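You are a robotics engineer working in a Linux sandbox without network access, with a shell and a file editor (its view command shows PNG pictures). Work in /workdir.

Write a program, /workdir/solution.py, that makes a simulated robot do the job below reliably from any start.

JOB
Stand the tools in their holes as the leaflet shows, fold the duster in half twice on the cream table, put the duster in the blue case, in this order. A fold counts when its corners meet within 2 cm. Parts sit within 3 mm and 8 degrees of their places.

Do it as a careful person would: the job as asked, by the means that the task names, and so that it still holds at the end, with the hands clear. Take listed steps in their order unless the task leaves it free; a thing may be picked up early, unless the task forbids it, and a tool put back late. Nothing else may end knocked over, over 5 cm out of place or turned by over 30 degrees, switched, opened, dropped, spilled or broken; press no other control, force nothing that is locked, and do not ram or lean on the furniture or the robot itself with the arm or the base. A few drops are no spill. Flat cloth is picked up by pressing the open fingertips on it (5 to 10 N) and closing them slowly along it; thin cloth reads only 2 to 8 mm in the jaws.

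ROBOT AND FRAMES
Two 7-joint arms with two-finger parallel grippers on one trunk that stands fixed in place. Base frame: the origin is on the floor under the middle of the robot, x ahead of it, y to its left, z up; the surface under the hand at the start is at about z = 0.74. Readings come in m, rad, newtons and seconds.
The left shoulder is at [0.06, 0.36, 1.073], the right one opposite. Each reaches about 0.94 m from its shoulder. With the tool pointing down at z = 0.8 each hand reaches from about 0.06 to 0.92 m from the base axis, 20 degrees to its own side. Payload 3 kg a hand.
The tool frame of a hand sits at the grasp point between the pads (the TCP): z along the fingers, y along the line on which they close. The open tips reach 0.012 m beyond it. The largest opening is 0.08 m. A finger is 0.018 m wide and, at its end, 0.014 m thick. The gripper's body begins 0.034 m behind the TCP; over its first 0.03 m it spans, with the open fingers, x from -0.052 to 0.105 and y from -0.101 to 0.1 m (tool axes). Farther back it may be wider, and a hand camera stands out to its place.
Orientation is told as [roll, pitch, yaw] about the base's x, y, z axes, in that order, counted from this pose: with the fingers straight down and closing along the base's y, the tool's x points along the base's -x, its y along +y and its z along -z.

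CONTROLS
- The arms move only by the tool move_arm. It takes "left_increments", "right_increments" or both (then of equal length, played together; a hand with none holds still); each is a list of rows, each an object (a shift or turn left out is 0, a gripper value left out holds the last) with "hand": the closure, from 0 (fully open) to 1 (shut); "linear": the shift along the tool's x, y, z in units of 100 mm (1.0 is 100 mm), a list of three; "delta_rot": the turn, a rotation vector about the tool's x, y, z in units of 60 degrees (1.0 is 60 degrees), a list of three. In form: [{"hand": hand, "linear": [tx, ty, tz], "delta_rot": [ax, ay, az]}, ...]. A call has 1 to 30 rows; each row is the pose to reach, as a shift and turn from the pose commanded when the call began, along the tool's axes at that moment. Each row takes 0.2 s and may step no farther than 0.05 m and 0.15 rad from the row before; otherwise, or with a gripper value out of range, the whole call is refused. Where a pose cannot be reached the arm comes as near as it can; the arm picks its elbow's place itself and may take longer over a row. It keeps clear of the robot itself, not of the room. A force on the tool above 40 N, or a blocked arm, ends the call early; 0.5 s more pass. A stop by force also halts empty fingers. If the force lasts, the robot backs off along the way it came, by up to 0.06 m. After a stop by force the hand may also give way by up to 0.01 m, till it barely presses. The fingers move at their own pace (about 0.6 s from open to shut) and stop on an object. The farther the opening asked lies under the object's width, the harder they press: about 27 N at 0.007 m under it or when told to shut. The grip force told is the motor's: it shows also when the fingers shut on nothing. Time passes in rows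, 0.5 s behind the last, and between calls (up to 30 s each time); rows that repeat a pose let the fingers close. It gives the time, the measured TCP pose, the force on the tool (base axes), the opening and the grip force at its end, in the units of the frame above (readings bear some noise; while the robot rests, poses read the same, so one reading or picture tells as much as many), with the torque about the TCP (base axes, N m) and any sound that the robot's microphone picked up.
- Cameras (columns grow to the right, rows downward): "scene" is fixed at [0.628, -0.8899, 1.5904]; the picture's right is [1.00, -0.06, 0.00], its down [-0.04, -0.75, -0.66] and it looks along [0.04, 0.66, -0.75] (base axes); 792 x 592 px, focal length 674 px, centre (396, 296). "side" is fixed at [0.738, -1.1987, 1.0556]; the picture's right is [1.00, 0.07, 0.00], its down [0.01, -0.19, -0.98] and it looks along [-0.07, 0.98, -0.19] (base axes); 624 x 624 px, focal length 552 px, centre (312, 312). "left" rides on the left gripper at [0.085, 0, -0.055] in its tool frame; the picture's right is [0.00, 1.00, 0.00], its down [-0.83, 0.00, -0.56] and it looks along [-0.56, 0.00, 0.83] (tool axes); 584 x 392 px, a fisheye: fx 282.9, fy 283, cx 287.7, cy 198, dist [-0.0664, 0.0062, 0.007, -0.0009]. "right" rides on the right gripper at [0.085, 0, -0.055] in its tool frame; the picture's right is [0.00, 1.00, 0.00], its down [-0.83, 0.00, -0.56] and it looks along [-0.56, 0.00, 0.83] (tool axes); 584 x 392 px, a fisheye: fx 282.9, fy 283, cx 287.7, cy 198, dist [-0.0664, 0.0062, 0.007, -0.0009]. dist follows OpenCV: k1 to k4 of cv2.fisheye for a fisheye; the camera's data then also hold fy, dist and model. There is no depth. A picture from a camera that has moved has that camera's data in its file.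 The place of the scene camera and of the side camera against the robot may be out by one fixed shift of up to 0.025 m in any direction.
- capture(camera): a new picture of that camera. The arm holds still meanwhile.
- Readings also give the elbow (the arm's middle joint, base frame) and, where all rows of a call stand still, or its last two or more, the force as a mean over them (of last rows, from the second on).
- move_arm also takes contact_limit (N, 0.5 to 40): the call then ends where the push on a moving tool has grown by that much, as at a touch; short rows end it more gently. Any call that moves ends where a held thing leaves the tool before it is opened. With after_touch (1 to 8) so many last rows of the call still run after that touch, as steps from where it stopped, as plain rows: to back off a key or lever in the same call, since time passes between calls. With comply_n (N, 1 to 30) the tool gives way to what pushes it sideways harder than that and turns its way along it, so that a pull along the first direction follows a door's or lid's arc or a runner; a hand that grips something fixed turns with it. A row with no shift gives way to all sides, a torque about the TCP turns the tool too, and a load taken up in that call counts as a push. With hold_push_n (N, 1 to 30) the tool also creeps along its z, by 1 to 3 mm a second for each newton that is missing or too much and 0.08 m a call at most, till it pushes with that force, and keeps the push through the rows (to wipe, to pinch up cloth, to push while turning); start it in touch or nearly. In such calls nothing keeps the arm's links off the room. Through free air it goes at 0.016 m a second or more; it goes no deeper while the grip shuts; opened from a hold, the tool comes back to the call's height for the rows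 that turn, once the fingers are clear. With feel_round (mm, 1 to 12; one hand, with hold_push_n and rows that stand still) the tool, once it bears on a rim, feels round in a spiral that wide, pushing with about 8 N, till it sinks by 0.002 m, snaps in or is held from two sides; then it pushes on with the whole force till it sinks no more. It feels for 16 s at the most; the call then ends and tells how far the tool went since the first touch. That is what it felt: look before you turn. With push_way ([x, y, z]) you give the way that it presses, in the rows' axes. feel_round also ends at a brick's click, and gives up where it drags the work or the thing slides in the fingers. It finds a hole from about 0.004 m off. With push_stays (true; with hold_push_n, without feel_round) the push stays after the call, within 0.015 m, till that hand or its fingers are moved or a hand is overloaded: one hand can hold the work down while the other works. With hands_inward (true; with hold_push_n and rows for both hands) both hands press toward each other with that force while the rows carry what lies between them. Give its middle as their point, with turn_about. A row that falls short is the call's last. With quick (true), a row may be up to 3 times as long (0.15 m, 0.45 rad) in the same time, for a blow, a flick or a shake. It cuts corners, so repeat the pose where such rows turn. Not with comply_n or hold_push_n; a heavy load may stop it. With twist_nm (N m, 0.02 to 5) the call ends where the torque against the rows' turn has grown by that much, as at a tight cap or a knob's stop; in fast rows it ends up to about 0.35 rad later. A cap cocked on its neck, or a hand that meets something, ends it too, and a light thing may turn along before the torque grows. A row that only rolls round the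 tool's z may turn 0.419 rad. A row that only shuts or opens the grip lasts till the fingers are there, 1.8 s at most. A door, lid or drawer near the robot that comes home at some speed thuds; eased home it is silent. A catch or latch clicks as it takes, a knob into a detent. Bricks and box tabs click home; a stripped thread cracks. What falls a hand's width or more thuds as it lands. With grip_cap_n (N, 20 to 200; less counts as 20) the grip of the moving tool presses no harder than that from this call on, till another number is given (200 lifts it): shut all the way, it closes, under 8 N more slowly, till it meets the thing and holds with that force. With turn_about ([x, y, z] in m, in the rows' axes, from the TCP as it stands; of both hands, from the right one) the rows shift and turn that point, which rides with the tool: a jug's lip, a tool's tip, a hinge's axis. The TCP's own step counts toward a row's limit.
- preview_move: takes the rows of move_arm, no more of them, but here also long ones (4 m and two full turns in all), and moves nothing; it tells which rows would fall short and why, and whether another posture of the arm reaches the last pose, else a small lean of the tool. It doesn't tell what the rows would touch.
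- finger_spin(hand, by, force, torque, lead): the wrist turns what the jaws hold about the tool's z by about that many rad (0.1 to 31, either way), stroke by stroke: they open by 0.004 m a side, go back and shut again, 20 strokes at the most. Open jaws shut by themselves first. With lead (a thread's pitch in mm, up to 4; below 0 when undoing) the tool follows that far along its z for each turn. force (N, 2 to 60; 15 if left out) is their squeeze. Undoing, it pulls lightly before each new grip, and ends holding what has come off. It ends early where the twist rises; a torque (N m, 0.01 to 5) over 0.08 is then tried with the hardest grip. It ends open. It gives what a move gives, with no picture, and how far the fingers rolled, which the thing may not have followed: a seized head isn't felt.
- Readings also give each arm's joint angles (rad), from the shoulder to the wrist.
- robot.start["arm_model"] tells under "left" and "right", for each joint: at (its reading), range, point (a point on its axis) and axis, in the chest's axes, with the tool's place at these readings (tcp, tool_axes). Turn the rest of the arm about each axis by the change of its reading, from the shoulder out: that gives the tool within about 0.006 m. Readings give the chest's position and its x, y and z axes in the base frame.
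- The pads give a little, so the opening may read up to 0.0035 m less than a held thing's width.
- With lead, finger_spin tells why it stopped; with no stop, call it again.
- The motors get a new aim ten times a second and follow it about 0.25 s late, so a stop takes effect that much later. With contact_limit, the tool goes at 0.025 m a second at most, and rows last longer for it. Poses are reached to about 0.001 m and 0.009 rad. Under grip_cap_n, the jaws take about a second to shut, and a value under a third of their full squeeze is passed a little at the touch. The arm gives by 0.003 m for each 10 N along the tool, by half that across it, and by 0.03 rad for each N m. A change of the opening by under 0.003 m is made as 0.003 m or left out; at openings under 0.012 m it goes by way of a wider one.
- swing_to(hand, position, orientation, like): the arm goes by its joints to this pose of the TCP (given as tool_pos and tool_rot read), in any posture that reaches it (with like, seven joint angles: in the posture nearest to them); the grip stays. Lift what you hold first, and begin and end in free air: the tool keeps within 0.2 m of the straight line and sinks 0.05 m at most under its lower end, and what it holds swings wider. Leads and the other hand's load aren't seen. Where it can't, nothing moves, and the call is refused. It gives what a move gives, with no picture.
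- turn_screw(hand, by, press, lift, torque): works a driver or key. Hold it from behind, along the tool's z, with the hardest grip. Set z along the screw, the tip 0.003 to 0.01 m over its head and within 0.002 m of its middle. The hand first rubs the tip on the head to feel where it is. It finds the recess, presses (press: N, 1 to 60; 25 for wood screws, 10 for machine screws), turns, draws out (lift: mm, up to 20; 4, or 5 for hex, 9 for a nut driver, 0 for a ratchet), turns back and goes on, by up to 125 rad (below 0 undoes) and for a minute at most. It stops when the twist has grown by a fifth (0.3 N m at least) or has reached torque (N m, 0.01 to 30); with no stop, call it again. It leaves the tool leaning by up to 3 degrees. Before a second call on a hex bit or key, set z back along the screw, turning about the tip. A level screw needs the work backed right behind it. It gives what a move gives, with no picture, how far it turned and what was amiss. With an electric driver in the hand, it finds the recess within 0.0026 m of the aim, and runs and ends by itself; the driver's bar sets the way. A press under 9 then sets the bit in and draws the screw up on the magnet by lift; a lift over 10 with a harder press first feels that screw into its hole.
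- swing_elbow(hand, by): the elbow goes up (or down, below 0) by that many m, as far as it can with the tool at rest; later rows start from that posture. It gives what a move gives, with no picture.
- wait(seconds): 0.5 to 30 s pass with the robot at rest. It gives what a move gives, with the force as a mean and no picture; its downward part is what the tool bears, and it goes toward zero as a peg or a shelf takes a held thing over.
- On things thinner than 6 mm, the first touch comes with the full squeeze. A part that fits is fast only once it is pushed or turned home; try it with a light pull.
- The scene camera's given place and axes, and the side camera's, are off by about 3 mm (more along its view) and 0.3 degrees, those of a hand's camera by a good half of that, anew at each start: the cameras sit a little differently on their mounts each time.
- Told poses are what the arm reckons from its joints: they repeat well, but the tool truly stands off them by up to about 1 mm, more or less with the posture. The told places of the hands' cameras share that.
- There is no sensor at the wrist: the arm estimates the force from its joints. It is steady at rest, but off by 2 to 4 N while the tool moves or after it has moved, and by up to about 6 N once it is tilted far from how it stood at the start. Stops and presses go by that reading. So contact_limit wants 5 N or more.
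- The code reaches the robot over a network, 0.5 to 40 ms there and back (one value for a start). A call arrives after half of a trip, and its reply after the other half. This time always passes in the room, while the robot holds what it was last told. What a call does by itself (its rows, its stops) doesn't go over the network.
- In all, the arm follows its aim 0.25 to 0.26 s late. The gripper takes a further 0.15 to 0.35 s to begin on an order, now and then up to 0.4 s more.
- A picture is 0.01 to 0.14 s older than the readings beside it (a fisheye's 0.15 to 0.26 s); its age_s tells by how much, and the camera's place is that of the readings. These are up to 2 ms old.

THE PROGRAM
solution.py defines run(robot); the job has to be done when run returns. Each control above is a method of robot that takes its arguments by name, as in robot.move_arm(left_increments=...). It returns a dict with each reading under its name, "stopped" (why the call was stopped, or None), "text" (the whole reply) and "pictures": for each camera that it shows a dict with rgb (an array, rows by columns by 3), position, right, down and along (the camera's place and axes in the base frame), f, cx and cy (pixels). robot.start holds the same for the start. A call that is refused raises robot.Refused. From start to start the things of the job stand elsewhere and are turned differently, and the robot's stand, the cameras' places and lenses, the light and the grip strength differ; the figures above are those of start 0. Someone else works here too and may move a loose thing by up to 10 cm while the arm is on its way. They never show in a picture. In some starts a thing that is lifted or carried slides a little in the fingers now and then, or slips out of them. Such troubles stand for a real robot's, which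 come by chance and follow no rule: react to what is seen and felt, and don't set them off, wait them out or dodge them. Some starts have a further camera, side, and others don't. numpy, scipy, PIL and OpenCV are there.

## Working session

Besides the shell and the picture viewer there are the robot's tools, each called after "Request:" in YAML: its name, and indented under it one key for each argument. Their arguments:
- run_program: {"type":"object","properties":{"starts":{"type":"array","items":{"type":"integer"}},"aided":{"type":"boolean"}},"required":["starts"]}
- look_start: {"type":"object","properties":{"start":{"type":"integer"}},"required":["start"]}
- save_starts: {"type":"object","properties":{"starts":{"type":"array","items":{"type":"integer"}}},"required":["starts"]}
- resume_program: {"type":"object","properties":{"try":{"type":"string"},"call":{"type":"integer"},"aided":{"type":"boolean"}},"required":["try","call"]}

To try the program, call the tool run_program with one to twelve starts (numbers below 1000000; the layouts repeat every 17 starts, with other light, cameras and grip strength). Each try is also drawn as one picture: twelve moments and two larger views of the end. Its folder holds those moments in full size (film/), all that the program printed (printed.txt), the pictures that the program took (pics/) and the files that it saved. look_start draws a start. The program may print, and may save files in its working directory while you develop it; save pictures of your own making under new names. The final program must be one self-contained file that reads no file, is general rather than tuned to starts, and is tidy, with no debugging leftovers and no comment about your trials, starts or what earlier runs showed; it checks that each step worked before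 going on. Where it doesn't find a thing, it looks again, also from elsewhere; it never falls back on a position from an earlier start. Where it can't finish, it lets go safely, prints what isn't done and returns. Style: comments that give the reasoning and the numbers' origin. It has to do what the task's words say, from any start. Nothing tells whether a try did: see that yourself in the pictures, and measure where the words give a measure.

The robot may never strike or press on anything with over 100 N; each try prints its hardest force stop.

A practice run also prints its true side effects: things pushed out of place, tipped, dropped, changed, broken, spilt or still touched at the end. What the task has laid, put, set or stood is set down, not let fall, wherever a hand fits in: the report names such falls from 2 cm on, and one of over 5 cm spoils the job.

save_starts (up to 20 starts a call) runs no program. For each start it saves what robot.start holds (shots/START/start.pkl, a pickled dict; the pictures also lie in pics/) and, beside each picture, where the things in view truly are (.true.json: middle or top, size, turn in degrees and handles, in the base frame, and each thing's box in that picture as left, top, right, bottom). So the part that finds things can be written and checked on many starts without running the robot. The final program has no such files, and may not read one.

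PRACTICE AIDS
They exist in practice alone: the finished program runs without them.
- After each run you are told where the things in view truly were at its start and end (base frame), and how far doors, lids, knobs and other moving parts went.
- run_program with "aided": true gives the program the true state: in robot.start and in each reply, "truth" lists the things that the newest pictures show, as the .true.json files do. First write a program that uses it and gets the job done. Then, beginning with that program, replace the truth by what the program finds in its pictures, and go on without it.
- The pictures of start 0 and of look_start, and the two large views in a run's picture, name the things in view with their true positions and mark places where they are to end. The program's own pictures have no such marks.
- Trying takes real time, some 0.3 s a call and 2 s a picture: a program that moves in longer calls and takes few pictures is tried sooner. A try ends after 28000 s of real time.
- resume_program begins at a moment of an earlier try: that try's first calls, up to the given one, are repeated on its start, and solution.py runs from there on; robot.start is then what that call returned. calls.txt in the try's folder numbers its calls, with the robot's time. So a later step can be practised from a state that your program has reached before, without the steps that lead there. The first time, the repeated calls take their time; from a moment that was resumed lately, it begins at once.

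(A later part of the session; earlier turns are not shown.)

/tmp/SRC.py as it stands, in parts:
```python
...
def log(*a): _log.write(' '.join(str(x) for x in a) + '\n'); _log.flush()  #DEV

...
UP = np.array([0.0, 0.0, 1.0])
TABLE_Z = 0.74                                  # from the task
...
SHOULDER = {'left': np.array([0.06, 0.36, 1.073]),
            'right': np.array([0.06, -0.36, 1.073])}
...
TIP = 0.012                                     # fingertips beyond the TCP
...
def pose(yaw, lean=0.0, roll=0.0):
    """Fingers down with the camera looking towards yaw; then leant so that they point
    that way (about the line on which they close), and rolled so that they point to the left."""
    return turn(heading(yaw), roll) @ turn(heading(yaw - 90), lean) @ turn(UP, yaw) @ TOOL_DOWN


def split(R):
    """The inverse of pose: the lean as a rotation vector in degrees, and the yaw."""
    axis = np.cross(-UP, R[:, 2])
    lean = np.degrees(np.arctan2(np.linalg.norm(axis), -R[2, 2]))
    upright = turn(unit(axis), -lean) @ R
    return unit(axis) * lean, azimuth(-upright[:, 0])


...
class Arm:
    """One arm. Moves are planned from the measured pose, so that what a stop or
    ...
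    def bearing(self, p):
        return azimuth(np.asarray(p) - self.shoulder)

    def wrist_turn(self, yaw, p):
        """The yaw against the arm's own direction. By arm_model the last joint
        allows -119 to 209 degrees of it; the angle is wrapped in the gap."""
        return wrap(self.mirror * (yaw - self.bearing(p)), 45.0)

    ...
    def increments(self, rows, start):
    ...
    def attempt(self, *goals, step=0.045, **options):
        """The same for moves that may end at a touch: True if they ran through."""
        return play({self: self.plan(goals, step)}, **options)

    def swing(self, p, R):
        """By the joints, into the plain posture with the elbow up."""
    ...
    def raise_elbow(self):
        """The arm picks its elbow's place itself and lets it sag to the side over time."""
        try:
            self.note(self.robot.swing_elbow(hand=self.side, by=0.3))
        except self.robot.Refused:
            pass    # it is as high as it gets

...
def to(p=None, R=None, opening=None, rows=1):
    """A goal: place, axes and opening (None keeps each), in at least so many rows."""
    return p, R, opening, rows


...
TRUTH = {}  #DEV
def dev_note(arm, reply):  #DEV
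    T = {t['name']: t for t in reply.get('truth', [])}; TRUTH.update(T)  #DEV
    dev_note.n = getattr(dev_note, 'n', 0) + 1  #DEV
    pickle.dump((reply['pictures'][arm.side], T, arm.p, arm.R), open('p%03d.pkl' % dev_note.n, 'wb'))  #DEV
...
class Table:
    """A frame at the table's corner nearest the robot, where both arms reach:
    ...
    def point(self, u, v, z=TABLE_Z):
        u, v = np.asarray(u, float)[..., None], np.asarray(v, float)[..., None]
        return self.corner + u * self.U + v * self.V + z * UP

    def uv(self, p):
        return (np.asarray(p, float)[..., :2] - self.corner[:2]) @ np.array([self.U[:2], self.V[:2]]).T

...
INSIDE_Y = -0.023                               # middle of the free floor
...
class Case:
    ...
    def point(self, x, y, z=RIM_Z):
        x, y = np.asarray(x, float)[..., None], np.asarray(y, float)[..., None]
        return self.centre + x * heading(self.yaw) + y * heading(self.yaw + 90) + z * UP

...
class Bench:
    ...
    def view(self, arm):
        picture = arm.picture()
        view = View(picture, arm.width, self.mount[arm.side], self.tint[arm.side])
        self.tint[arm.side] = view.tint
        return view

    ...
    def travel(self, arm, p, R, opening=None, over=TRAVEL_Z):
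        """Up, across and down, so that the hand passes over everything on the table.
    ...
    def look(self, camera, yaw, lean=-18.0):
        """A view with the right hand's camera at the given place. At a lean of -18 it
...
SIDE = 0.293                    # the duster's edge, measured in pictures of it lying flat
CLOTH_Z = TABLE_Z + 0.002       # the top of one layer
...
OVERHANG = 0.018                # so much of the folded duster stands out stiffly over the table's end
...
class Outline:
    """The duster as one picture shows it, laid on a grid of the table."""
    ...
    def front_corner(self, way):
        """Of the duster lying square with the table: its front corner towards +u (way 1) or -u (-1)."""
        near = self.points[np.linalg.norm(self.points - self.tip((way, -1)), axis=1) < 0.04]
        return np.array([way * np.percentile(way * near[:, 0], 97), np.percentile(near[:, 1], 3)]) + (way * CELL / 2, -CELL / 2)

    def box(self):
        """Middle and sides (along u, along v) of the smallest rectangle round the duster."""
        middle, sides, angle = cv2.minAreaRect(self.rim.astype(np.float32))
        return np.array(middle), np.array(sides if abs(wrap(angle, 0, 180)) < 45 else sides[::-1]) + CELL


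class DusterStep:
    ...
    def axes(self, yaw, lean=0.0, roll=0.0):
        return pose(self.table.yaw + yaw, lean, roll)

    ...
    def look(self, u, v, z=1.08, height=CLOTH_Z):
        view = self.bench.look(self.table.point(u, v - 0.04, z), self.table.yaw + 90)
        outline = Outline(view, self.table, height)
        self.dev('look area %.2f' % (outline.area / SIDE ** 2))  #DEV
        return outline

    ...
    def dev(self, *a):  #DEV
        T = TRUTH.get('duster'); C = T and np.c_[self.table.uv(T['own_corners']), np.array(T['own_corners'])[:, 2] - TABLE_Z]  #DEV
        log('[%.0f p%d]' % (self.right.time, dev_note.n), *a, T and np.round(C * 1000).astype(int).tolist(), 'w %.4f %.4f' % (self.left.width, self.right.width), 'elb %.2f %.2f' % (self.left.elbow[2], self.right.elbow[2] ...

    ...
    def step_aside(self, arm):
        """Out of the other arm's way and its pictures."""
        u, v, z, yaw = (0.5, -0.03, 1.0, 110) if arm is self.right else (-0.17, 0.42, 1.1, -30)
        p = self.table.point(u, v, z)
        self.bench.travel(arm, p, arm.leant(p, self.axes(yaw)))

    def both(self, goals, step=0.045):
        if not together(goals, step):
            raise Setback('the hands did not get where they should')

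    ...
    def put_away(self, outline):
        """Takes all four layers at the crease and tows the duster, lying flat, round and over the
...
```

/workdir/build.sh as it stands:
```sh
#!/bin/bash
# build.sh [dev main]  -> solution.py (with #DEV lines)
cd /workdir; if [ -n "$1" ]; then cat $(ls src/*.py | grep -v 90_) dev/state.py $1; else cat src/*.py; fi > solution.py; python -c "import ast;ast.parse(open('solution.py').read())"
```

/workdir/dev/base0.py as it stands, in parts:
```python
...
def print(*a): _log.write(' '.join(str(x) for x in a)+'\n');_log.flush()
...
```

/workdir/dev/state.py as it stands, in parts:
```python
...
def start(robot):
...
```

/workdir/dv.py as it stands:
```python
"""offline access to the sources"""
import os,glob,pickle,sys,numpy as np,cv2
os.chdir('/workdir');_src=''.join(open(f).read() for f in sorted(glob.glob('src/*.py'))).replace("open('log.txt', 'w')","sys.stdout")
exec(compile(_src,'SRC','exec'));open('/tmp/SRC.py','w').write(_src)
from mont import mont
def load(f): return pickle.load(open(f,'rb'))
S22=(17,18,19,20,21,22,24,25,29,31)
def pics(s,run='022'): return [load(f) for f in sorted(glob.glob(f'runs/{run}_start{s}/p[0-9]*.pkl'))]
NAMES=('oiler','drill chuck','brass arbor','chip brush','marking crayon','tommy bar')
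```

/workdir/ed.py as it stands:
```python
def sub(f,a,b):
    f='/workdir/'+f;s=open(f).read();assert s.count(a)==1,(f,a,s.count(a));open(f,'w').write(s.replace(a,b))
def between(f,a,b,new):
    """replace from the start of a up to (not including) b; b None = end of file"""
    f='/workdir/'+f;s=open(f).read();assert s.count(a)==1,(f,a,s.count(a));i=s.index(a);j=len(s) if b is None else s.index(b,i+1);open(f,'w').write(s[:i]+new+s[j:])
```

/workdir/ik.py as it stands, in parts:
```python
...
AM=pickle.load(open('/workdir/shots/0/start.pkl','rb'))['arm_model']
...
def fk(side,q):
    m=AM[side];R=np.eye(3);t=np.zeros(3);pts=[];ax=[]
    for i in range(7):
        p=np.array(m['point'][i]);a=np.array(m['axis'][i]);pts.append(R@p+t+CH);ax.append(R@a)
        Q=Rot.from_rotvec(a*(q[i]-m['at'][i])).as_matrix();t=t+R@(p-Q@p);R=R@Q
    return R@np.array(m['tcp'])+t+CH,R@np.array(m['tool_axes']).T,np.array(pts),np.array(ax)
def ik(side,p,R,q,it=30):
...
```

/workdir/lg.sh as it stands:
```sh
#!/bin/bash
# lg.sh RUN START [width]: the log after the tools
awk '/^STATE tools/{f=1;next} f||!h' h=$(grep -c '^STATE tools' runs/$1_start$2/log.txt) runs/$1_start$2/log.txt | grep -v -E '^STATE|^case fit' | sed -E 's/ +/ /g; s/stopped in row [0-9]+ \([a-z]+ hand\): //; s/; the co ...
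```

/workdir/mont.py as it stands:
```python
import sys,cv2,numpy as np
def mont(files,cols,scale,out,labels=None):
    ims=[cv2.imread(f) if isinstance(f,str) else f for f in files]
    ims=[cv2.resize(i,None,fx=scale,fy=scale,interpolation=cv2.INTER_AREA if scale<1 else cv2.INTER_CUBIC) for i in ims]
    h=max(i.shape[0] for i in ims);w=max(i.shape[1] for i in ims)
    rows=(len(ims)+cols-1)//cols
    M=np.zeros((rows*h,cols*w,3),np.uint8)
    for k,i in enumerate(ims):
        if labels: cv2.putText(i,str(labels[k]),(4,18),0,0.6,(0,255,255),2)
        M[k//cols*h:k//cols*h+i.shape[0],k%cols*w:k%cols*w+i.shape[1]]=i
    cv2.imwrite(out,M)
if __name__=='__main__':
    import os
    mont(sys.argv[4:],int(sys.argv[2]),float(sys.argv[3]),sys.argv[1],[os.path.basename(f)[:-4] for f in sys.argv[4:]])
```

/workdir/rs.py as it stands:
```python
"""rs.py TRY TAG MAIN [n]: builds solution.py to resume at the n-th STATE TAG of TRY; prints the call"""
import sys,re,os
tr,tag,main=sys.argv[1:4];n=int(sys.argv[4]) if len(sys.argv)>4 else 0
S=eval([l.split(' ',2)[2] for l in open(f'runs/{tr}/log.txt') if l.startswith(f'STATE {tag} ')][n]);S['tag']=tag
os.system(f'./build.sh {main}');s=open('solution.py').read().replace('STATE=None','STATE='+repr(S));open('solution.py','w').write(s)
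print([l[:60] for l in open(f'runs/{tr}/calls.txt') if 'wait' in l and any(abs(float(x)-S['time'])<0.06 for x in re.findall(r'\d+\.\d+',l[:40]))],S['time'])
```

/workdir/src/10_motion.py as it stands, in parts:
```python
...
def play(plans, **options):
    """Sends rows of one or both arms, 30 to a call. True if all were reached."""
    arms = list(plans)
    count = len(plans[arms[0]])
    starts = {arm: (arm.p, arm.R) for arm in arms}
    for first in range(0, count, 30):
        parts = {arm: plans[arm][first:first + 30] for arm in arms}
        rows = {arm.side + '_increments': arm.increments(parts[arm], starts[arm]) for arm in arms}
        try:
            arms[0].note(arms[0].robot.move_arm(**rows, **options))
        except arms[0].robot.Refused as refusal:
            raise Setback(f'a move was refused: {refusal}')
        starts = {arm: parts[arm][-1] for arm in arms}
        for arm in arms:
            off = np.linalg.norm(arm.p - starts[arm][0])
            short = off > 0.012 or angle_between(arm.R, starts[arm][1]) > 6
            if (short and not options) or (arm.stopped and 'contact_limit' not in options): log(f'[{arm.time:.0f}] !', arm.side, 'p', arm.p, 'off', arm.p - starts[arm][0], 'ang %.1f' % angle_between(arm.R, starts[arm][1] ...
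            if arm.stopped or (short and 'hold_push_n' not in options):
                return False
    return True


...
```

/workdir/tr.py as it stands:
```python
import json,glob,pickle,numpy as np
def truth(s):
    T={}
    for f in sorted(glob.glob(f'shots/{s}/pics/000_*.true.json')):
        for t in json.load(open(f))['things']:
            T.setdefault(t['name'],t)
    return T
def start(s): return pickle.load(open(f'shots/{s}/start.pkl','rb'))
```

```bash
cd /workdir; cat > /tmp/a.py <<'E'
from dv import *
import ik,json
from tr import truth
seen={}
for s in range(17):
    T=truth(s);c=np.array(T['cream table']['top'] if 'top' in T['cream table'] else T['cream table']['centre'])
    seen.setdefault(tuple(c[:2].round(3)),[]).append(s)
print(seen)
S=eval([l for l in open('runs/037_start91/log.txt') if l.startswith('STATE')][0].split(' ',2)[2]);off=np.array(S['table'][:2])-(0.887,-0.435)
rg=np.array(ik.AM['left']['range'])
for c,ss in seen.items():
    tb=Table(np.array(c)+off,-45);print(ss,'L sh',tb.uv(SHOULDER['left']),'R sh',tb.uv(SHOULDER['right']))
    for roll in (-40,-30):
      for side,way,v in (('left',-1,0.21),('right',1,0.105)):
        R=pose(-45+90*way,22,roll*way);p=tb.point(0.003,v,0.746)-TIP*R[:,2];out=[]
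        a=Arm(None,side);b=np.radians(a.mirror*a.bearing(p))
        for q3 in (-0.9,-0.45,0,0.45,0.9):
            q=np.array([b-q3*0.8,0.4,q3,2.3,0,0.3,-np.radians(a.wrist_turn(split(R)[1],p))])
            for it in range(60):
                p0,R0,pts,ax=ik.fk(side,q);e=np.r_[p-p0,0.3*Rotation.from_matrix(R@R0.T).as_rotvec()]
                J=np.vstack([np.cross(ax,p0-pts).T,0.3*ax.T]);J[:,2]=0
                q=np.clip(q+np.clip(J.T@np.linalg.solve(J@J.T+1e-5*np.eye(6),e),-.2,.2),rg[:,0],rg[:,1])
            out.append('%s%s'%(q[[4,5,6]].round(1),'' if np.linalg.norm(e)<0.002 else 'X'))
        print('  ',roll,side,*out,'q4 %.2f'%q[3])
E
python - < /tmp/a.py
```

```text
{(np.float64(0.993), np.float64(-0.47)): [0], (np.float64(0.993), np.float64(-0.4)): [1], (np.float64(0.958), np.float64(-0.435)): [2, 10, 12], (np.float64(0.887), np.float64(-0.435)): [3, 6, 8, 13, 16], (np.float64(0.923), np.float64(-0.47)): [4], (np.float64(0.958), np.float64(-0.293)): [5], (np.float64(0.993), np.float64(-0.329)): [7], (np.float64(0.958), np.float64(-0.364)): [9], (np.float64(0.958), np.float64(-0.294)): [11], (np.float64(1.029), np.float64(-0.364)): [14], (np.float64(0.923), np.float64(-0.4)): [15]}
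[0] L sh [-0.5915  0.2521] R sh [-0.0823 -0.257 ]
   -40 left [ 2.4  0.9 -3.3] [-0.9 -0.6 -0.7]X [-0.9 -0.6 -1. ]X [-0.5 -0.5 -1.6] [ 0.2 -0.5 -2.5] q4 2.28
   -40 right [-0.  -0.5  0.6] [ 0.8 -0.6 -0.3]X [ 1.1 -0.6 -0.7]X [ 1.  -0.6 -0.9]X [ 1.3 -0.6 -1.3]X q4 2.70
   -30 left [ 2.1  0.9 -3.1] [-1.3 -0.6 -0.3]X [-1.3 -0.5 -0.5] [-0.9 -0.3 -1.2] [-1.8  0.2 -0.6] q4 2.02
   -30 right [-0.1 -0.6  0.5]X [ 0.5 -0.6 -0.2]X [ 0.8 -0.6 -0.6]X [ 1.  -0.6 -0.9]X [ 0.9 -0.6 -1. ]X q4 2.85
[1] L sh [-0.542   0.2026] R sh [-0.0328 -0.3065]
   -40 left [ 2.3  1.  -3.5] [-0.9 -0.6 -0.9]X [-0.9 -0.6 -1.1]X [-0.7 -0.6 -1.6] [ 0.1 -0.5 -2.5] q4 2.43
   -40 right [ 0.1 -0.2  0.5] [ 1.3 -0.4 -0.7] [ 1.3 -0.6 -1. ]X [ 1.2 -0.6 -1. ]X [ 1.4 -0.6 -1.4]X q4 2.52
   -30 left [ 2.1  0.9 -3.3] [-1.2 -0.6 -0.5]X [-1.3 -0.6 -0.7] [-1.  -0.3 -1.2] [ 0.4 -0.3 -2.6] q4 2.38
   -30 right [-0.1 -0.4  0.5] [ 0.8 -0.5 -0.3] [ 1.1 -0.6 -0.8]X [ 1.2 -0.6 -1. ]X [ 1.3 -0.6 -1.3]X q4 2.57
[2, 10, 12] L sh [-0.542   0.2521] R sh [-0.0328 -0.257 ]
   -40 left [ 2.4  1.  -3.4] [-0.8 -0.6 -0.8]X [-0.8 -0.6 -1.2]X [-0.5 -0.6 -1.7]X [ 0.1 -0.6 -2.5] q4 2.43
   -40 right [ 0.  -0.3  0.6] [ 1.1 -0.5 -0.4] [ 1.3 -0.6 -0.8]X [ 1.2 -0.6 -0.8]X [ 1.2 -0.6 -1.1]X q4 2.78
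   -30 left [ 2.1  0.9 -3.2] [-1.1 -0.6 -0.5]X [-1.1 -0.6 -0.8] [-0.6 -0.4 -1.4] [ 0.4 -0.4 -2.5] q4 2.39
   -30 right [-0.1 -0.5  0.6] [ 0.7 -0.5 -0.2] [ 1.  -0.6 -0.6]X [ 1.1 -0.6 -0.8]X [ 1.3 -0.6 -1.2]X q4 2.73
[3, 6, 8, 13, 16] L sh [-0.4918  0.3023] R sh [ 0.0174 -0.2068]
   -40 left [-0.7 -0.6 -0.5]X [-0.7 -0.6 -0.9]X [-0.5 -0.6 -1.3]X [-0.3 -0.6 -1.7]X [ 0.1 -0.6 -2.4]X q4 2.57
   -40 right [ 0.4 -0.2 -0.5]X [-1.7  0.6  2. ] [-1.8  0.8  1.9] [ 1.4 -0.6 -0.7]X [ 1.6 -0.6 -1. ]X q4 2.69
   -30 left [ 2.3  0.8 -3.2] [-0.9 -0.6 -0.7]X [-0.7 -0.6 -1. ]X [-0.4 -0.5 -1.6] [ 0.3 -0.5 -2.3] q4 2.54
   -30 right [ 0.4 -0.2 -0.4]X [-2.   0.5  2.1]X [-2.   0.6  2.1] [ 1.3 -0.6 -0.7]X [ 1.2 -0.6 -0.7]X q4 2.85
[4] L sh [-0.542   0.3016] R sh [-0.0328 -0.2075]
   -40 left [ 2.5  0.9 -3.4] [-0.7 -0.6 -0.8]X [-0.6 -0.6 -1.2]X [-0.3 -0.6 -1.7]X [ 0.2 -0.6 -2.4]X q4 2.42
   -40 right [-0.1 -0.3  0.8] [-1.9  0.6  2. ] [ 1.2 -0.6 -0.6]X [ 1.2 -0.6 -0.7]X [ 1.5 -0.6 -1.1]X q4 2.75
   -30 left [ 2.2  0.8 -3.1] [-1.  -0.6 -0.5]X [-0.9 -0.6 -0.9] [-0.4 -0.4 -1.5] [-2.2  0.2 -0.2] q4 2.12
   -30 right [-0.1 -0.6  0.8] [ 0.6 -0.6  0.1]X [ 0.9 -0.6 -0.4]X [ 1.1 -0.6 -0.7]X [ 1.1 -0.6 -0.8]X q4 2.95
[5] L sh [-0.4416  0.1517] R sh [ 0.0676 -0.3574]
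   -40 left [-1.2 -0.6 -0.7]X [-1.  -0.6 -1.2]X [-1.  -0.6 -1.4]X [-0.8 -0.6 -1.8]X [-0.  -0.5 -2.6] q4 2.69
   -40 right [0.8 0.2 0. ] [-1.4  0.5  1.6] [-1.5  0.8  1.6] [-1.7  1.   1.6] [-1.8  1.3  1.6] q4 2.39
   -30 left [ 2.1  1.  -3.5] [-1.2 -0.6 -0.8]X [-1.2 -0.6 -1.1]X [-0.9 -0.4 -1.5] [ 0.1 -0.3 -2.5] q4 2.67
   -30 right [-0.1 -0.1  0.7] [ 2.2 -0.4 -1.7] [ 1.7 -0.6 -1.3]X [-1.7  0.8  1.7] [-1.9  1.1  1.6] q4 2.42
[7] L sh [-0.4918  0.1524] R sh [ 0.0174 -0.3567]
   -40 left [ 2.2  1.1 -3.6] [-1.  -0.6 -1.1]X [-1.  -0.6 -1.2]X [-0.8 -0.6 -1.6] [-0.  -0.4 -2.6] q4 2.56
   -40 right [ 0.3 -0.   0.4] [ 2.  -0.5 -1.5] [ 1.6 -0.6 -1.3]X [ 1.4 -0.6 -1.2]X [-1.9  1.2  1.5] q4 2.44
   -30 left [ 2.   1.  -3.4] [-1.3 -0.6 -0.7]X [-1.3 -0.6 -0.8]X [-1.1 -0.3 -1.2] [ 0.2 -0.3 -2.5] q4 2.52
   -30 right [-0.1 -0.2  0.6] [ 1.7 -0.3 -1.1] [ 1.5 -0.6 -1.1]X [ 1.4 -0.6 -1.2]X [-2.   1.   1.5] q4 2.46
[9] L sh [-0.4918  0.2019] R sh [ 0.0174 -0.3072]
   -40 left [-1.  -0.6 -0.7]X [-0.8 -0.6 -1.1]X [-0.9 -0.6 -1.3]X [-0.6 -0.6 -1.7]X [ 0.  -0.5 -2.5] q4 2.58
   -40 right [ 0.2 -0.1  0.5] [ 1.9 -0.4 -1.2] [ 1.6 -0.6 -1.1]X [ 1.6 -0.6 -1.2]X [-1.9  1.2  1.6] q4 2.57
   -30 left [ 2.1  0.9 -3.4] [-1.1 -0.6 -0.7]X [-1.1 -0.6 -1. ]X [-0.8 -0.4 -1.5] [ 0.2 -0.4 -2.5] q4 2.55
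   -30 right [-0.  -0.3  0.6] [ 1.2 -0.4 -0.6] [ 1.3 -0.6 -0.9]X [ 1.3 -0.6 -1. ]X [ 1.2 -0.6 -1.1]X q4 2.57
[11] L sh [-0.4423  0.1524] R sh [ 0.0669 -0.3567]
   -40 left [-1.2 -0.6 -0.8]X [-0.9 -0.6 -1.2]X [-1.  -0.6 -1.4]X [-0.8 -0.6 -1.8]X [-0.  -0.5 -2.6] q4 2.69
   -40 right [0.8 0.1 0.1] [-1.4  0.5  1.6] [-1.5  0.8  1.6] [-1.7  1.   1.6] [-1.8  1.3  1.6] q4 2.39
   -30 left [ 2.1  1.  -3.5] [-1.2 -0.6 -0.8]X [-1.2 -0.6 -1.1]X [-0.9 -0.4 -1.5] [ 0.1 -0.3 -2.5] q4 2.66
   -30 right [-0.1 -0.1  0.7] [ 2.2 -0.4 -1.6] [ 1.7 -0.6 -1.3]X [-1.7  0.8  1.7] [-1.9  1.1  1.6] q4 2.42
[14] L sh [-0.542   0.1517] R sh [-0.0328 -0.3574]
   -40 left [ 2.2  1.1 -3.5] [-1.2 -0.6 -0.7]X [-1.1 -0.6 -1. ]X [-0.9 -0.5 -1.5] [ 0.  -0.4 -2.5] q4 2.41
   -40 right [ 0.2 -0.2  0.4] [ 1.6 -0.4 -1.1] [ 1.4 -0.6 -1.2]X [ 1.5 -0.6 -1.4]X [-2.   1.2  1.5] q4 2.47
   -30 left [ 2.   1.  -3.3] [ 1.9  0.7 -3.4] [-1.5 -0.6 -0.6] [-2.  -0.3 -0.3] [ 0.5 -0.2 -2.7] q4 2.35
   -30 right [-0.1 -0.3  0.5] [ 1.  -0.4 -0.6] [ 1.2 -0.6 -1. ]X [ 1.2 -0.6 -1.2]X [-2.   1.   1.5] q4 2.48
[15] L sh [-0.4925  0.2521] R sh [ 0.0167 -0.257 ]
   -40 left [-0.8 -0.6 -0.6]X [-0.8 -0.6 -0.9]X [-0.7 -0.6 -1.3]X [-0.5 -0.6 -1.7]X [ 0.1 -0.6 -2.5]X q4 2.58
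   -40 right [ 0.1 -0.1  0.6] [ 1.7 -0.4 -0.9] [ 1.5 -0.6 -0.9]X [ 1.4 -0.6 -0.9]X [ 1.6 -0.6 -1.2]X q4 2.49
   -30 left [ 2.2  0.9 -3.3] [-1.  -0.6 -0.7]X [-0.9 -0.6 -1. ]X [-0.5 -0.5 -1.5] [ 0.3 -0.5 -2.4] q4 2.55
   -30 right [-0.  -0.3  0.7] [ 1.  -0.4 -0.2] [ 1.2 -0.6 -0.6]X [ 1.3 -0.6 -0.8]X [ 1.4 -0.6 -1.1]X q4 2.65
```

```bash
cd /workdir; cat dev/e3.py | head -60; ls runs | grep -E '01[5-8]'; python rs.py 037_start91 fold1 dev/m8.py
```

```text
def run(robot):
    T=frame(robot)
    A=Arm(robot,'right');L=Arm(robot,'left')
    i=handover(robot,A,L,T);RA=aim(-45,90);RL=aim(-45,80)
    slide(A,T)
    for att in range(3):
        A.go(W(0.4,-0.05,1.0),aim(0,90))
        L.path([(W(0.1,0.18,1.2),aim(-45,60)),(W(0.27,0.14,1.17),aim(-45,42))]);robot.wait(seconds=1)
        L.path([(W(0.27,0.14,1.11),None),(W(-0.1,0.2,0.82),aim(-45,80))],step=0.025)
        im,d=top(A,W(0.2,0.1,0),1.0,az=45)
        a=L.p[:2];g=cloth_pts(im,W(0.1,0.14,0));r=np.linalg.norm(g-a,axis=1);tip=g[np.argmax(r)];ax=unit(tip-a);g=g[(r>0.25)]
        off=(g-a)@rot2(ax,90);p=g[np.argmax(abs(off))];n=rot2(unit(p-a),90)*-np.sign(off[np.argmax(abs(off))])
        print('P',uv(p),'off',off.min(),off.max(),'s',np.linalg.norm(p-tip),pinch2(A,p+0.0*n,n,0.06,near=-45))
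        for k in range(2):
            d0=np.linalg.norm(A.p-L.p)-0.03
            two(A,L,0.02,0.12,1.13,d0,RA,RL);d=taut(A,L,d0)
            two(A,L,0.01,0.0,1.02,d,RA,RL);two(A,L,0.01,0.265,0.775,d,RA,RL,step=0.025)
            A.path([(None,None,0.3,2),(P(A.cp,0.86),None)])
            im,t=top(A,W(0.2,0.1,0),1.05,az=45);C=np.array(t['own_corners'])
            i=np.argmin(np.linalg.norm(C-L.p,axis=1));s=[(i+1)%4,(i+3)%4];j=min(s,key=lambda j:C[j]@V)
            if np.linalg.norm(C[s[0]]-C[s[1]])<0.05 or t['lies_open']>0.85 or k==1: break
            b,ang=bisect(im,C[j]);print('D',uv(C[j]),ang,pinch2(A,C[j][:2]+0.012*b,rot2(b,90),0.06,near=0))
        if t['lies_open']>0.8: break
    else: return
    L.path([(None,None,0.3,2),(P(L.cp,0.9),None)]);im,t=top(A,W(0.2,0.1,0),1.05,az=45);C=np.array(t['own_corners'])
    f=sorted(range(4),key=lambda j:C[j]@V);jl,jr=sorted(f[:2],key=lambda j:C[j]@U);kl,kr=sorted(f[2:],key=lambda j:C[j]@U)
    print('MARK',A.last['time'])
    A.go(W(0.3,0.0,0.9),RA)
    for H,j,sg in((L,jl,1),(A,jr,-1)):
        print('pinch',pinch2(H,(C[j]+sg*0.012*U-0.003*V)[:2],V[:2],0.06,R=aim(-45,90)))
    d=np.linalg.norm(A.p-L.p);u0=uv(L.p)[0];RL=RA
    two(A,L,u0,0.12,0.95,d,RA,RL);two(A,L,0.02,0.15,1.06,d,RA,RL);t=snap(L);C=np.array(t['own_corners']);print('grip',np.round(L.R.T@(C[jl]-L.p),3),np.round(A.R.T@(C[jr]-A.p),3),[uv(c).tolist() for c in C])
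    two(A,L,0.02,0.19,1.01,d,RA,RL,step=0.02);two(A,L,0.02,0.02,0.875,d,RA,RL,step=0.02);t=snap(L);snap(A);C=np.array(t['own_corners']);print([uv(c).tolist() for c in C])
    v=(uv(C[kl])[1]+uv(C[kr])[1])/2;u0=(uv(C[kl])[0]+uv(C[kr])[0]-d)/2
    two(A,L,u0,v-0.06,0.82,d,RA,RL,step=0.02);two(A,L,u0,v-0.025,0.765,d,RA,RL,step=0.01);snap(L);snap(A)
    both(A,[(None,None,0.3,3),(P(A.cp,0.86),None,None,4)],L,[(None,None,0.3,3),(P(L.cp,0.86),None,None,4)]);snap(L);snap(A)
    L.go(W(-0.1,0.3,1.0));im,t=top(A,W(0.17,0.1,0),1.0,az=45);C=np.array(t['own_corners']);print('FOLD',np.round(C[jl]-C[kl],3),np.round(C[jr]-C[kr],3))
015_start0
016_start0
017_start0
018_start0
['355 801.9 s wait\n'] 801.9
```

```bash
cd /workdir; ls runs/017*/ | head -30; cat runs/017*/log.txt | cut -c1-200 | head -20
```

```text
calls.txt
film
film.png
log.txt
look179.pkl
pics
printed.txt
snap01.pkl
snap02.pkl
snap03.pkl
snap04.pkl
snap05.pkl
snap06.pkl
solution.py
d 0.26746371716552514
snap 1  [[0.333, -0.196, 0.741], [0.492, -0.032, 0.876], [0.694, -0.235, 0.864], [0.551, -0.377, 0.741]]
[[-0.015, 0.041, 0.741], [-0.019, 0.269, 0.876], [0.267, 0.269, 0.864], [0.267, 0.067, 0.741]]
snap 2  [[0.333, -0.197, 0.741], [0.35, -0.179, 0.761], [0.553, -0.38, 0.748], [0.551, -0.377, 0.741]]
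snap 3  [[0.332, -0.196, 0.741], [0.341, -0.182, 0.747], [0.546, -0.384, 0.747], [0.552, -0.377, 0.741]]
FOLD [0.009 0.014 0.006] [-0.006 -0.007  0.006] [[-0.016, 0.04, 0.741], [-0.02, 0.057, 0.747], [0.268, 0.059, 0.747], [0.267, 0.068, 0.741]]
zt 0.6691306063588582 -0.7431448254773942
grip 0.0095 [-2.1  5.7  0.6]
snap 4  [[0.436, -0.287, 0.86], [0.457, -0.282, 0.874], [0.528, -0.39, 0.746], [0.551, -0.377, 0.741]]
[[0.122, 0.05, 0.86], [0.133, 0.068, 0.874], [0.26, 0.042, 0.746], [0.267, 0.067, 0.741]] 0.003
snap 5  [[0.542, -0.382, 0.767], [0.559, -0.374, 0.78], [0.528, -0.391, 0.749], [0.552, -0.377, 0.741]]
[[0.264, 0.057, 0.767], [0.27, 0.075, 0.78], [0.26, 0.041, 0.749], [0.267, 0.068, 0.741]] 0.003
snap 6  [[0.548, -0.388, 0.756], [0.573, -0.388, 0.746], [0.528, -0.391, 0.749], [0.551, -0.377, 0.741]]
FOLD2 [[0.272, 0.057, 0.756], [0.29, 0.075, 0.746], [0.26, 0.041, 0.749], [0.267, 0.067, 0.741]] [[0.445, -0.297, 0.752], [0.528, -0.391, 0.749], [0.642, -0.293, 0.741], [0.543, -0.186, 0.746]]
look 179 [[0.272, 0.057, 0.756], [0.29, 0.075, 0.746], [0.26, 0.041, 0.749], [0.267, 0.067, 0.741]] 0.26
MARK 179.1
```

```bash
cd /workdir; cat > dev/m9.py <<'E'
MODE='P'
def corners(D):
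    C=np.array(TRUTH['duster']['own_corners']);return np.c_[D.table.uv(C),C[:,2]-TABLE_Z]
def result(D,tag,o):
    C=corners(D);m,s=o.box();d=np.linalg.norm(C[:,None]-C,axis=2)*1000
    log('RESULT',tag,'p%d'%dev_note.n,'t %.0f'%D.right.time,np.round(C*1000).astype(int).tolist(),'box',np.round(m*1000),np.round(s*1000),'fill %.2f'%(o.area/s.prod()),'d',np.sort(d[np.triu_indices(4,1)]).round().tolist())
    return s
def Q(D,t): log('Q',t,'L',D.left.joints.round(2),'R',D.right.joints.round(2),'w %.4f %.4f'%(D.left.width,D.right.width))
def fold2(D,o):
    L,R,tb,b=D.left,D.right,D.table,D.bench
    u0,v=o.front_corner(-1);two=MODE!='S';g=0.014 if two else 0.06
    def tip(a,u,v,z,roll,lean=None,opening=None,rows=1):
        way=1 if a is R else -1;A=D.axes(90*way,(22 if a is L else 8 if two else 0) if lean is None else lean,roll*way)
        return to(tb.point(u,v+(g if a is R else 0.122),z)-TIP*A[:,2],A,opening,rows)
    def go(*st,step=0.015,**k):
        D.both({a:[tip(a,u+(d if a is L else 0),v_,z,r if a is R else max(r,-8),**k) for u,v_,z,r,d in st] for a in ((L,R) if two else (R,))},step)
    p,A,_,_=tip(R,-0.04,v,0.86,-40);b.travel(R,p,A,0.072);R.raise_elbow();Q(D,'Rhover')
    R.go(tip(R,-0.04,v,0.775,-40));R.go(tip(R,0.003,v,0.746,-40,rows=5),tip(R,0.003,v,0.746,-40,opening=0.0,rows=5));Q(D,'Rgrip')
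    if two:
        p,A,_,_=tip(L,-0.008,v+0.06,0.88,-8);b.travel(L,p,A,0.056);L.raise_elbow();Q(D,'Lhover')
        L.go(tip(L,-0.008,v,0.77,-8));L.attempt(tip(L,-0.008,v,0.738,-8,rows=10),contact_limit=6);log('touch',tb.uv(L.p+TIP*L.R[:,2]),L.p[2]+TIP*L.R[2,2])
        L.attempt(to(),*[to(L.p+(0.056-w)/2*tb.U,opening=w) for w in np.arange(0.052,0.011,-0.004)],to(L.p+0.026*tb.U,opening=0.0,rows=3),hold_push_n=5,push_way=(L.R.T@-UP).tolist());Q(D,'Lgrip')
        b.view(L)
    go((-0.03,v,0.775,-30,0.017))
    pull=-0.125
    for _ in range(3):
        go((pull,v,0.82,-20,0.017));Q(D,'pull');go((-0.03,v,0.86,0,0));Q(D,'apex')
        end,side=Outline(b.view(R),tb,CLOTH_Z+0.002).front_corner(1);D.dev('far end',end,side,pull)
        too=end-(SIDE/2-OVERHANG-0.003)
        if too<0.006: break
        pull-=too
    end+=u0-0.009
    go((end-0.05,side,0.80,8,-0.017),(end-0.02,side,0.775,8,-0.017));go((end,side,0.762,8,-0.017),rows=4);Q(D,'land');b.view(R);D.dev('land')
    go((end,side,0.762,8,-0.017),opening=0.04,rows=5);go((end+0.02,side,0.782,8,-0.017),(end+0.02,side,0.87,8,-0.017),step=0.03)
    D.step_aside(L)
def run(robot):
    b,D,tag=start(robot);Q(D,'start')
    for a in (D.left,D.right):
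        D.step_aside(a);a.swing(a.p,a.R)
    o=D.look(0.13,0.18,1.02);result(D,'fold1',o)
    try:
        fold2(D,o)
        o=D.look(0.07,0.18,0.98,0.748);result(D,'fold2',o)
        D.put_away(o);Q(D,'put')
        o=D.look(*D.table.uv(b.case.point(0,INSIDE_Y)),1.0,0.752);result(D,'case',o)
    except Setback as e: log('SETBACK',e)
E
python rs.py 037_start91 fold1 dev/m9.py
```

```text
['355 801.9 s wait\n'] 801.9
```

Request:
resume_program:
  try: "037_start91"
  call: 355
  aided: true

```text
start 91: the program ran to its end; ended at 821 s after 11 calls; force stops 0; side effects: none; picture: runs/038_start91/film.png
truly, at the start (base frame, m): blue case middle [0.444, -0.255, 0.753], turned 57.0 degrees; oiler middle [0.454, -0.042, 0.778], turned -15.0 degrees; drill chuck middle [0.633, -0.075, 0.766], turned 101.0 degrees; brass arbor middle [0.527, -0.13, 0.767], turned 3.0 degrees; chip brush middle [0.477, 0.003, 0.787], turned -45.0 degrees; marking crayon middle [0.571, -0.091, 0.781], turned -45.0 degrees; tommy bar middle [0.525, -0.046, 0.778], turned -45.0 degrees; duster middle [0.665, -0.304, 0.76], its own corners [[0.668, -0.208, 0.745], [0.714, -0.284, 0.741], [0.705, -0.365, 0.768], [0.573, -0.279, 0.745]], 21% lying open; cream table top [0.887, -0.435, 0.74], turned -45.0 degrees; blue case inside top [0.463, -0.267, 0.744], turned 57.0 degrees; tool block middle [0.535, -0.055, 0.749], turned -45.0 degrees; leaflet middle [0.9, -0.15, 0.873], turned -47.0 degrees
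truly, at the end (base frame, m): blue case middle [0.624, -0.412, 0.753], turned -43.0 degrees; oiler middle [0.633, -0.293, 0.784], turned 84.0 degrees; drill chuck middle [0.66, -0.318, 0.772], turned 161.0 degrees; brass arbor middle [0.684, -0.341, 0.773], turned 53.0 degrees; chip brush middle [0.706, -0.362, 0.787], turned -17.0 degrees; marking crayon middle [0.725, -0.38, 0.781], turned 15.0 degrees; tommy bar middle [0.744, -0.398, 0.778], turned 16.0 degrees; duster middle [0.403, -0.188, 0.743], its own corners [[0.46, -0.337, 0.751], [0.25, -0.139, 0.751], [0.25, -0.134, 0.744], [0.456, -0.336, 0.741]], 50% lying open; cream table top [0.887, -0.435, 0.74], turned -45.0 degrees; blue case inside top [0.608, -0.429, 0.744], turned -43.0 degrees; tool block middle [0.538, -0.051, 0.749], turned -36.0 degrees
```

```bash
cd /workdir; ./lg.sh 038 91 260
```

```text
Q start L [ 2.52 1.05 -2.32 2.57 0.69 1.48 -1.52] R [ 0.5 -0.04 -0.39 2.8 0.38 0.26 -2.61] w 0.0799 0.0797
[808] swing left [0.3703 0.2162 1.0998] [ 0.438 -0.675 -0.002 2.623 -0.003 1.196 -0.871] None
[812] swing right [ 0.527 -0.5758 0.9993] [ 0.059 -0.012 -0.492 2.279 -0.005 0.873 -1.566] None
[816 p1] look area 0.52 [[284, 92, 11], [-4, 84, 11], [-8, 87, 4], [281, 90, 1]] w 0.0799 0.0797 elb 1.37 1.39
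RESULT fold1 p1 t 816 [[284, 92, 11], [-4, 84, 11], [-8, 87, 4], [281, 90, 1]] box [140. 161.] [310. 152.] fill 0.94 d [9.0, 11.0, 285.0, 289.0, 289.0, 292.0]
Q Rhover L [ 0.44 -0.67 -0. 2.62 -0. 1.2 -0.87] R [ 0.52 -0.14 0.78 2.85 -0.83 0.82 1.16] w 0.0799 0.0718
[821] ! right p [ 0.2331 -0.1059 0.7793] off [-0.0249 0.0248 0.0242] ang 0.2 q [ 0.524 0.316 0.653 2.733 -1.326 0.929 1.578] F [-0.4 1.2 1.4] 
SETBACK the right arm did not get where it should
```

```bash
cd /workdir; cat > dev/m10.py <<'E'
def run(robot):
    b,D,tag=start(robot);R=D.right;tb=b.table
    D.step_aside(D.left);D.left.swing(D.left.p,D.left.R)
    A=D.axes(90,8,-30);b.travel(R,tb.point(0,0.13,0.84)-TIP*A[:,2],A,0.072);log(R.joints)
    first=True
    for roll in (40,35,30,25):
      for lean in (8,0):
        out=[]
        for v in (0.085,0.10,0.115,0.13,0.145):
            A=D.axes(90,lean,-roll);p=tb.point(-0.006,v,0.746)-TIP*A[:,2]
            t=robot.preview_move(right_increments=R.increments([(p+0.04*UP,A,None),(p,A,None)],(R.p,R.R)))['text']
            if first: log(t[:600]);first=False
            out.append(t[:70].replace('\n',' '))
        log(roll,lean,[('short' in t and 'no row' not in t.lower())*1 for t in out],out[-1])
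E
python rs.py 037_start91 fold1 dev/m10.py
```

```text
['355 801.9 s wait\n'] 801.9
```

Request:
resume_program:
  try: "037_start91"
  call: 355

```text
start 91: the program ran to its end; ended at 815 s after 43 calls; force stops 0; side effects: none; picture: runs/039_start91/film.png
truly, at the start (base frame, m): blue case middle [0.444, -0.255, 0.753], turned 57.0 degrees; oiler middle [0.454, -0.042, 0.778], turned -15.0 degrees; drill chuck middle [0.633, -0.075, 0.766], turned 101.0 degrees; brass arbor middle [0.527, -0.13, 0.767], turned 3.0 degrees; chip brush middle [0.477, 0.003, 0.787], turned -45.0 degrees; marking crayon middle [0.571, -0.091, 0.781], turned -45.0 degrees; tommy bar middle [0.525, -0.046, 0.778], turned -45.0 degrees; duster middle [0.665, -0.304, 0.76], its own corners [[0.668, -0.208, 0.745], [0.714, -0.284, 0.741], [0.705, -0.365, 0.768], [0.573, -0.279, 0.745]], 21% lying open; cream table top [0.887, -0.435, 0.74], turned -45.0 degrees; blue case inside top [0.463, -0.267, 0.744], turned 57.0 degrees; tool block middle [0.535, -0.055, 0.749], turned -45.0 degrees; leaflet middle [0.9, -0.15, 0.873], turned -47.0 degrees
truly, at the end (base frame, m): blue case middle [0.624, -0.412, 0.753], turned -43.0 degrees; oiler middle [0.633, -0.293, 0.784], turned 84.0 degrees; drill chuck middle [0.66, -0.318, 0.772], turned 161.0 degrees; brass arbor middle [0.684, -0.341, 0.773], turned 53.0 degrees; chip brush middle [0.706, -0.362, 0.787], turned -17.0 degrees; marking crayon middle [0.725, -0.38, 0.781], turned 15.0 degrees; tommy bar middle [0.744, -0.398, 0.778], turned 16.0 degrees; duster middle [0.403, -0.188, 0.743], its own corners [[0.46, -0.337, 0.751], [0.25, -0.139, 0.751], [0.25, -0.134, 0.744], [0.456, -0.336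, 0.741]], 50% lying open; cream table top [0.887, -0.435, 0.74], turned -45.0 degrees; blue case inside top [0.608, -0.429, 0.744], turned -43.0 degrees; tool block middle [0.538, -0.051, 0.749], turned -36.0 degrees
```

```bash
cd /workdir; cat runs/039_start91/log.txt
```

```text
[808] swing left [0.3704 0.2156 1.0996] [ 0.436 -0.674  0.002  2.621 -0.002  1.196 -0.873] None
[-0.328 -0.496  1.541  2.93  -0.155  0.307  0.515]
right hand would fall short: row 2 (row 2: the arm would meet the robot's body; short by 0.022 m and 0.0 rad; no clear posture reaches the last pose from here; it does with the tool turned by [0.175, 0.192, 0.035] rad about the base axes)
40 8 [1, 1, 0, 0, 0] every row is in reach
40 0 [1, 1, 0, 0, 0] every row is in reach
35 8 [1, 1, 0, 0, 0] every row is in reach
35 0 [1, 0, 0, 0, 0] every row is in reach
30 8 [1, 0, 0, 0, 0] every row is in reach
30 0 [0, 0, 0, 0, 0] every row is in reach
25 8 [0, 0, 0, 0, 0] every row is in reach
25 0 [0, 0, 0, 0, 0] every row is in reach
```

```bash
cd /workdir; cat > /tmp/a.py <<'E'
from ed import *
f='dev/m9.py'
sub(f,"g=0.014 if two","g=0.018 if two")
sub(f,"22 if a is L else 8 if two else 0","22 if a is L else 0")
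sub(f,"tip(R,-0.04,v,0.86,-40)","tip(R,-0.008,v,0.86,-35)")
sub(f,"R.go(tip(R,-0.04,v,0.775,-40));R.go(tip(R,0.003,v,0.746,-40,rows=5),tip(R,0.003,v,0.746,-40,opening=0.0,rows=5))","R.go(tip(R,-0.008,v,0.77,-35));R.go(tip(R,-0.004,v,0.746,-35,rows=4),tip(R,0.003,v,0.746,-35,rows=2),tip(R,0.003,v,0.746,-35,opening=0.0,rows=5))")
sub(f,"b.travel(R,p,A,0.072);R.raise_elbow();","b.travel(R,p,A,0.08);")
sub(f,"go((-0.03,v,0.775,-30,0.017))","go((-0.01,v,0.785,-20,0.017))")
sub(f,"(pull,v,0.82,-20,0.017)","(pull,v,0.82,-10,0.017)")
sub('src/10_motion.py',"arm.text[:260] if not arm.stopped","' '.join(l for l in arm.text.split('\\n') if 'short' in l)[:200] if not arm.stopped")
E
python - < /tmp/a.py; python rs.py 037_start91 fold1 dev/m9.py
```

```text
['355 801.9 s wait\n'] 801.9
```

Request:
resume_program:
  try: "037_start91"
  call: 355
  aided: true

```text
start 91: the program ran to its end; ended at 905 s after 47 calls; force stops 0; side effects: none; picture: runs/040_start91/film.png
truly, at the start (base frame, m): blue case middle [0.444, -0.255, 0.753], turned 57.0 degrees; oiler middle [0.454, -0.042, 0.778], turned -15.0 degrees; drill chuck middle [0.633, -0.075, 0.766], turned 101.0 degrees; brass arbor middle [0.527, -0.13, 0.767], turned 3.0 degrees; chip brush middle [0.477, 0.003, 0.787], turned -45.0 degrees; marking crayon middle [0.571, -0.091, 0.781], turned -45.0 degrees; tommy bar middle [0.525, -0.046, 0.778], turned -45.0 degrees; duster middle [0.665, -0.304, 0.76], its own corners [[0.668, -0.208, 0.745], [0.714, -0.284, 0.741], [0.705, -0.365, 0.768], [0.573, -0.279, 0.745]], 21% lying open; cream table top [0.887, -0.435, 0.74], turned -45.0 degrees; blue case inside top [0.463, -0.267, 0.744], turned 57.0 degrees; tool block middle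 [0.535, -0.055, 0.749], turned -45.0 degrees; leaflet middle [0.9, -0.15, 0.873], turned -47.0 degrees
truly, at the end (base frame, m): blue case middle [0.628, -0.418, 0.753], turned -42.0 degrees; oiler middle [0.635, -0.297, 0.784], turned 85.0 degrees; drill chuck middle [0.662, -0.323, 0.772], turned 162.0 degrees; brass arbor middle [0.687, -0.345, 0.773], turned 54.0 degrees; chip brush middle [0.709, -0.365, 0.787], turned -15.0 degrees; marking crayon middle [0.729, -0.383, 0.781], turned 16.0 degrees; tommy bar middle [0.748, -0.401, 0.778], turned 18.0 degrees; duster middle [0.642, -0.439, 0.75], its own corners [[0.628, -0.341, 0.747], [0.613, -0.351, 0.749], [0.625, -0.355, 0.757], [0.629, -0.339, 0.745]], 26% lying open; blue case inside top [0.613, -0.435, 0.744], turned -42.0 degrees; blue work t-shirt middle [0.898, -0.534, 0.784], its own corners (two of the hem, then the upper outer ends) [[0.838, -0.605, 0.743], [0.893, -0.514, 0.742], [0.928, -0.678, 0.752], [0.808, -0.54, 0.741]], the middle of its top edge [0.997, -0.479, 0.745], 12% lying open; leaflet middle [0.9, -0.15, 0.873], turned -47.0 degrees; tool block middle [0.538, -0.051, 0.749], turned -36.0 degrees
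```

```bash
cd /workdir; ./lg.sh 040 91 360
```

```text
Q start L [ 2.52 1.05 -2.32 2.57 0.69 1.48 -1.52] R [ 0.5 -0.04 -0.39 2.8 0.38 0.26 -2.61] w 0.0799 0.0797
[808] swing left [0.3706 0.2155 1.1001] [ 0.44 -0.677 -0.002 2.623 -0.003 1.194 -0.869] None
[812] swing right [ 0.5265 -0.5759 0.9995] [ 0.056 -0.014 -0.49 2.279 0. 0.874 -1.573] None
[816 p1] look area 0.52 [[284, 92, 11], [-4, 84, 11], [-8, 87, 4], [281, 90, 1]] w 0.0799 0.0797 elb 1.37 1.39
RESULT fold1 p1 t 816 [[284, 92, 11], [-4, 84, 11], [-8, 87, 4], [281, 90, 1]] box [140. 161.] [310. 152.] fill 0.94 d [9.0, 11.0, 285.0, 289.0, 289.0, 292.0]
Q Rhover L [ 0.44 -0.68 -0. 2.62 -0. 1.19 -0.87] R [ 0.53 -0.16 0.6 2.85 -0.72 0.78 0.95] w 0.0799 0.0797
Q Rgrip L [ 0.44 -0.68 -0. 2.62 -0. 1.19 -0.87] R [ 0.5 0.36 0.49 2.7 -1.32 0.8 1.45] w 0.0799 0.0024
Q Lhover L [ 0.91 0.11 -0.1 2.49 0.82 0.55 -2.29] R [ 0.49 0.36 0.49 2.7 -1.32 0.8 1.45] w 0.0559 0.0024
touch [-0.007 0.2047] 0.7419879086793485
[834] ! left p [ 0.3398 -0.0512 0.7537] off [-0.0142 0.0145 0.0007] ang 0.5 q [ 0.173 0.677 0.656 2.449 0.042 0.012 -1.731] F [-1.9 0.2 0.3] the arm was blocked (arm near the other arm)
Q Lgrip L [ 0.17 0.68 0.66 2.45 0.04 0.01 -1.73] R [ 0.49 0.36 0.49 2.7 -1.32 0.8 1.45] w 0.0362 0.0024
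Q pull L [-0.42 0.41 1.24 2.84 0.1 0.03 -1.71] R [ 0.46 -0.01 0.77 2.85 -0.4 0.4 0.82] w 0.0362 0.0024
Q apex L [-0.3 0.37 1.16 2.53 0.11 0.44 -1.63] R [ 0.63 -0.28 0.39 3. 0.26 0.42 -0.03] w 0.0362 0.0024
[842 p3] far end 0.1430000000000002 0.06500000000000015 -0.125 [[134, 62, 11], [-31, 86, 130], [-31, 88, 128], [136, 61, 1]] w 0.0362 0.0024 elb 1.36 1.40
Q pull L [-0.49 0.4 1.32 2.9 0.14 0. -1.74] R [ 0.46 0.02 0.81 2.82 -0.42 0.42 0.87] w 0.0362 0.0024
Q apex L [-0.28 0.36 1.14 2.52 0.12 0.45 -1.63] R [ 0.61 -0.28 0.41 3. 0.26 0.42 -0.02] w 0.0362 0.0024
[848 p4] far end 0.12500000000000014 0.06300000000000014 -0.1425000000000002 [[116, 60, 11], [-30, 85, 130], [-31, 88, 128], [118, 59, 1]] w 0.0362 0.0024 elb 1.36 1.40
Q land L [ 0.09 0.92 0.81 1.95 -0.4 0.67 -1.28] R [ 0.52 0.19 0.1 2.88 0.92 0.16 -1.09] w 0.0362 0.0024
[853 p5] land [[121, 61, 2], [105, 65, 32], [104, 67, 30], [118, 59, 1]] w 0.0362 0.0024 elb 1.22 1.37
[862 p6] look area 0.24 [[121, 60, 3], [129, 69, 6], [121, 70, 14], [118, 59, 1]] w 0.0403 0.0406 elb 1.31 1.38
RESULT fold2 p6 t 862 [[121, 60, 3], [129, 69, 6], [121, 70, 14], [118, 59, 1]] box [ 52. 137.] [156. 151.] fill 0.89 d [4.0, 11.0, 12.0, 14.0, 16.0, 17.0]
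[878 p6] crease [[121, 60, 3], [129, 69, 6], [121, 70, 14], [118, 59, 1]] w 0.0403 0.0070 elb 1.31 1.33
Q put L [-0.42 -0.92 0.7 2.59 0.55 1.37 -1.37] R [-0.18 0.53 -0.07 1.76 0.2 1.09 -1.13] w 0.0403 0.0799
[904 p7] look area 0.25 [[406, 208, 7], [402, 190, 9], [414, 196, 17], [405, 210, 5]] w 0.0403 0.0799 elb 1.32 1.34
RESULT case p7 t 904 [[406, 208, 7], [402, 190, 9], [414, 196, 17], [405, 210, 5]] box [481. 139.] [153. 148.] fill 0.93 d [3.0, 15.0, 17.0, 18.0, 20.0, 20.0]
```

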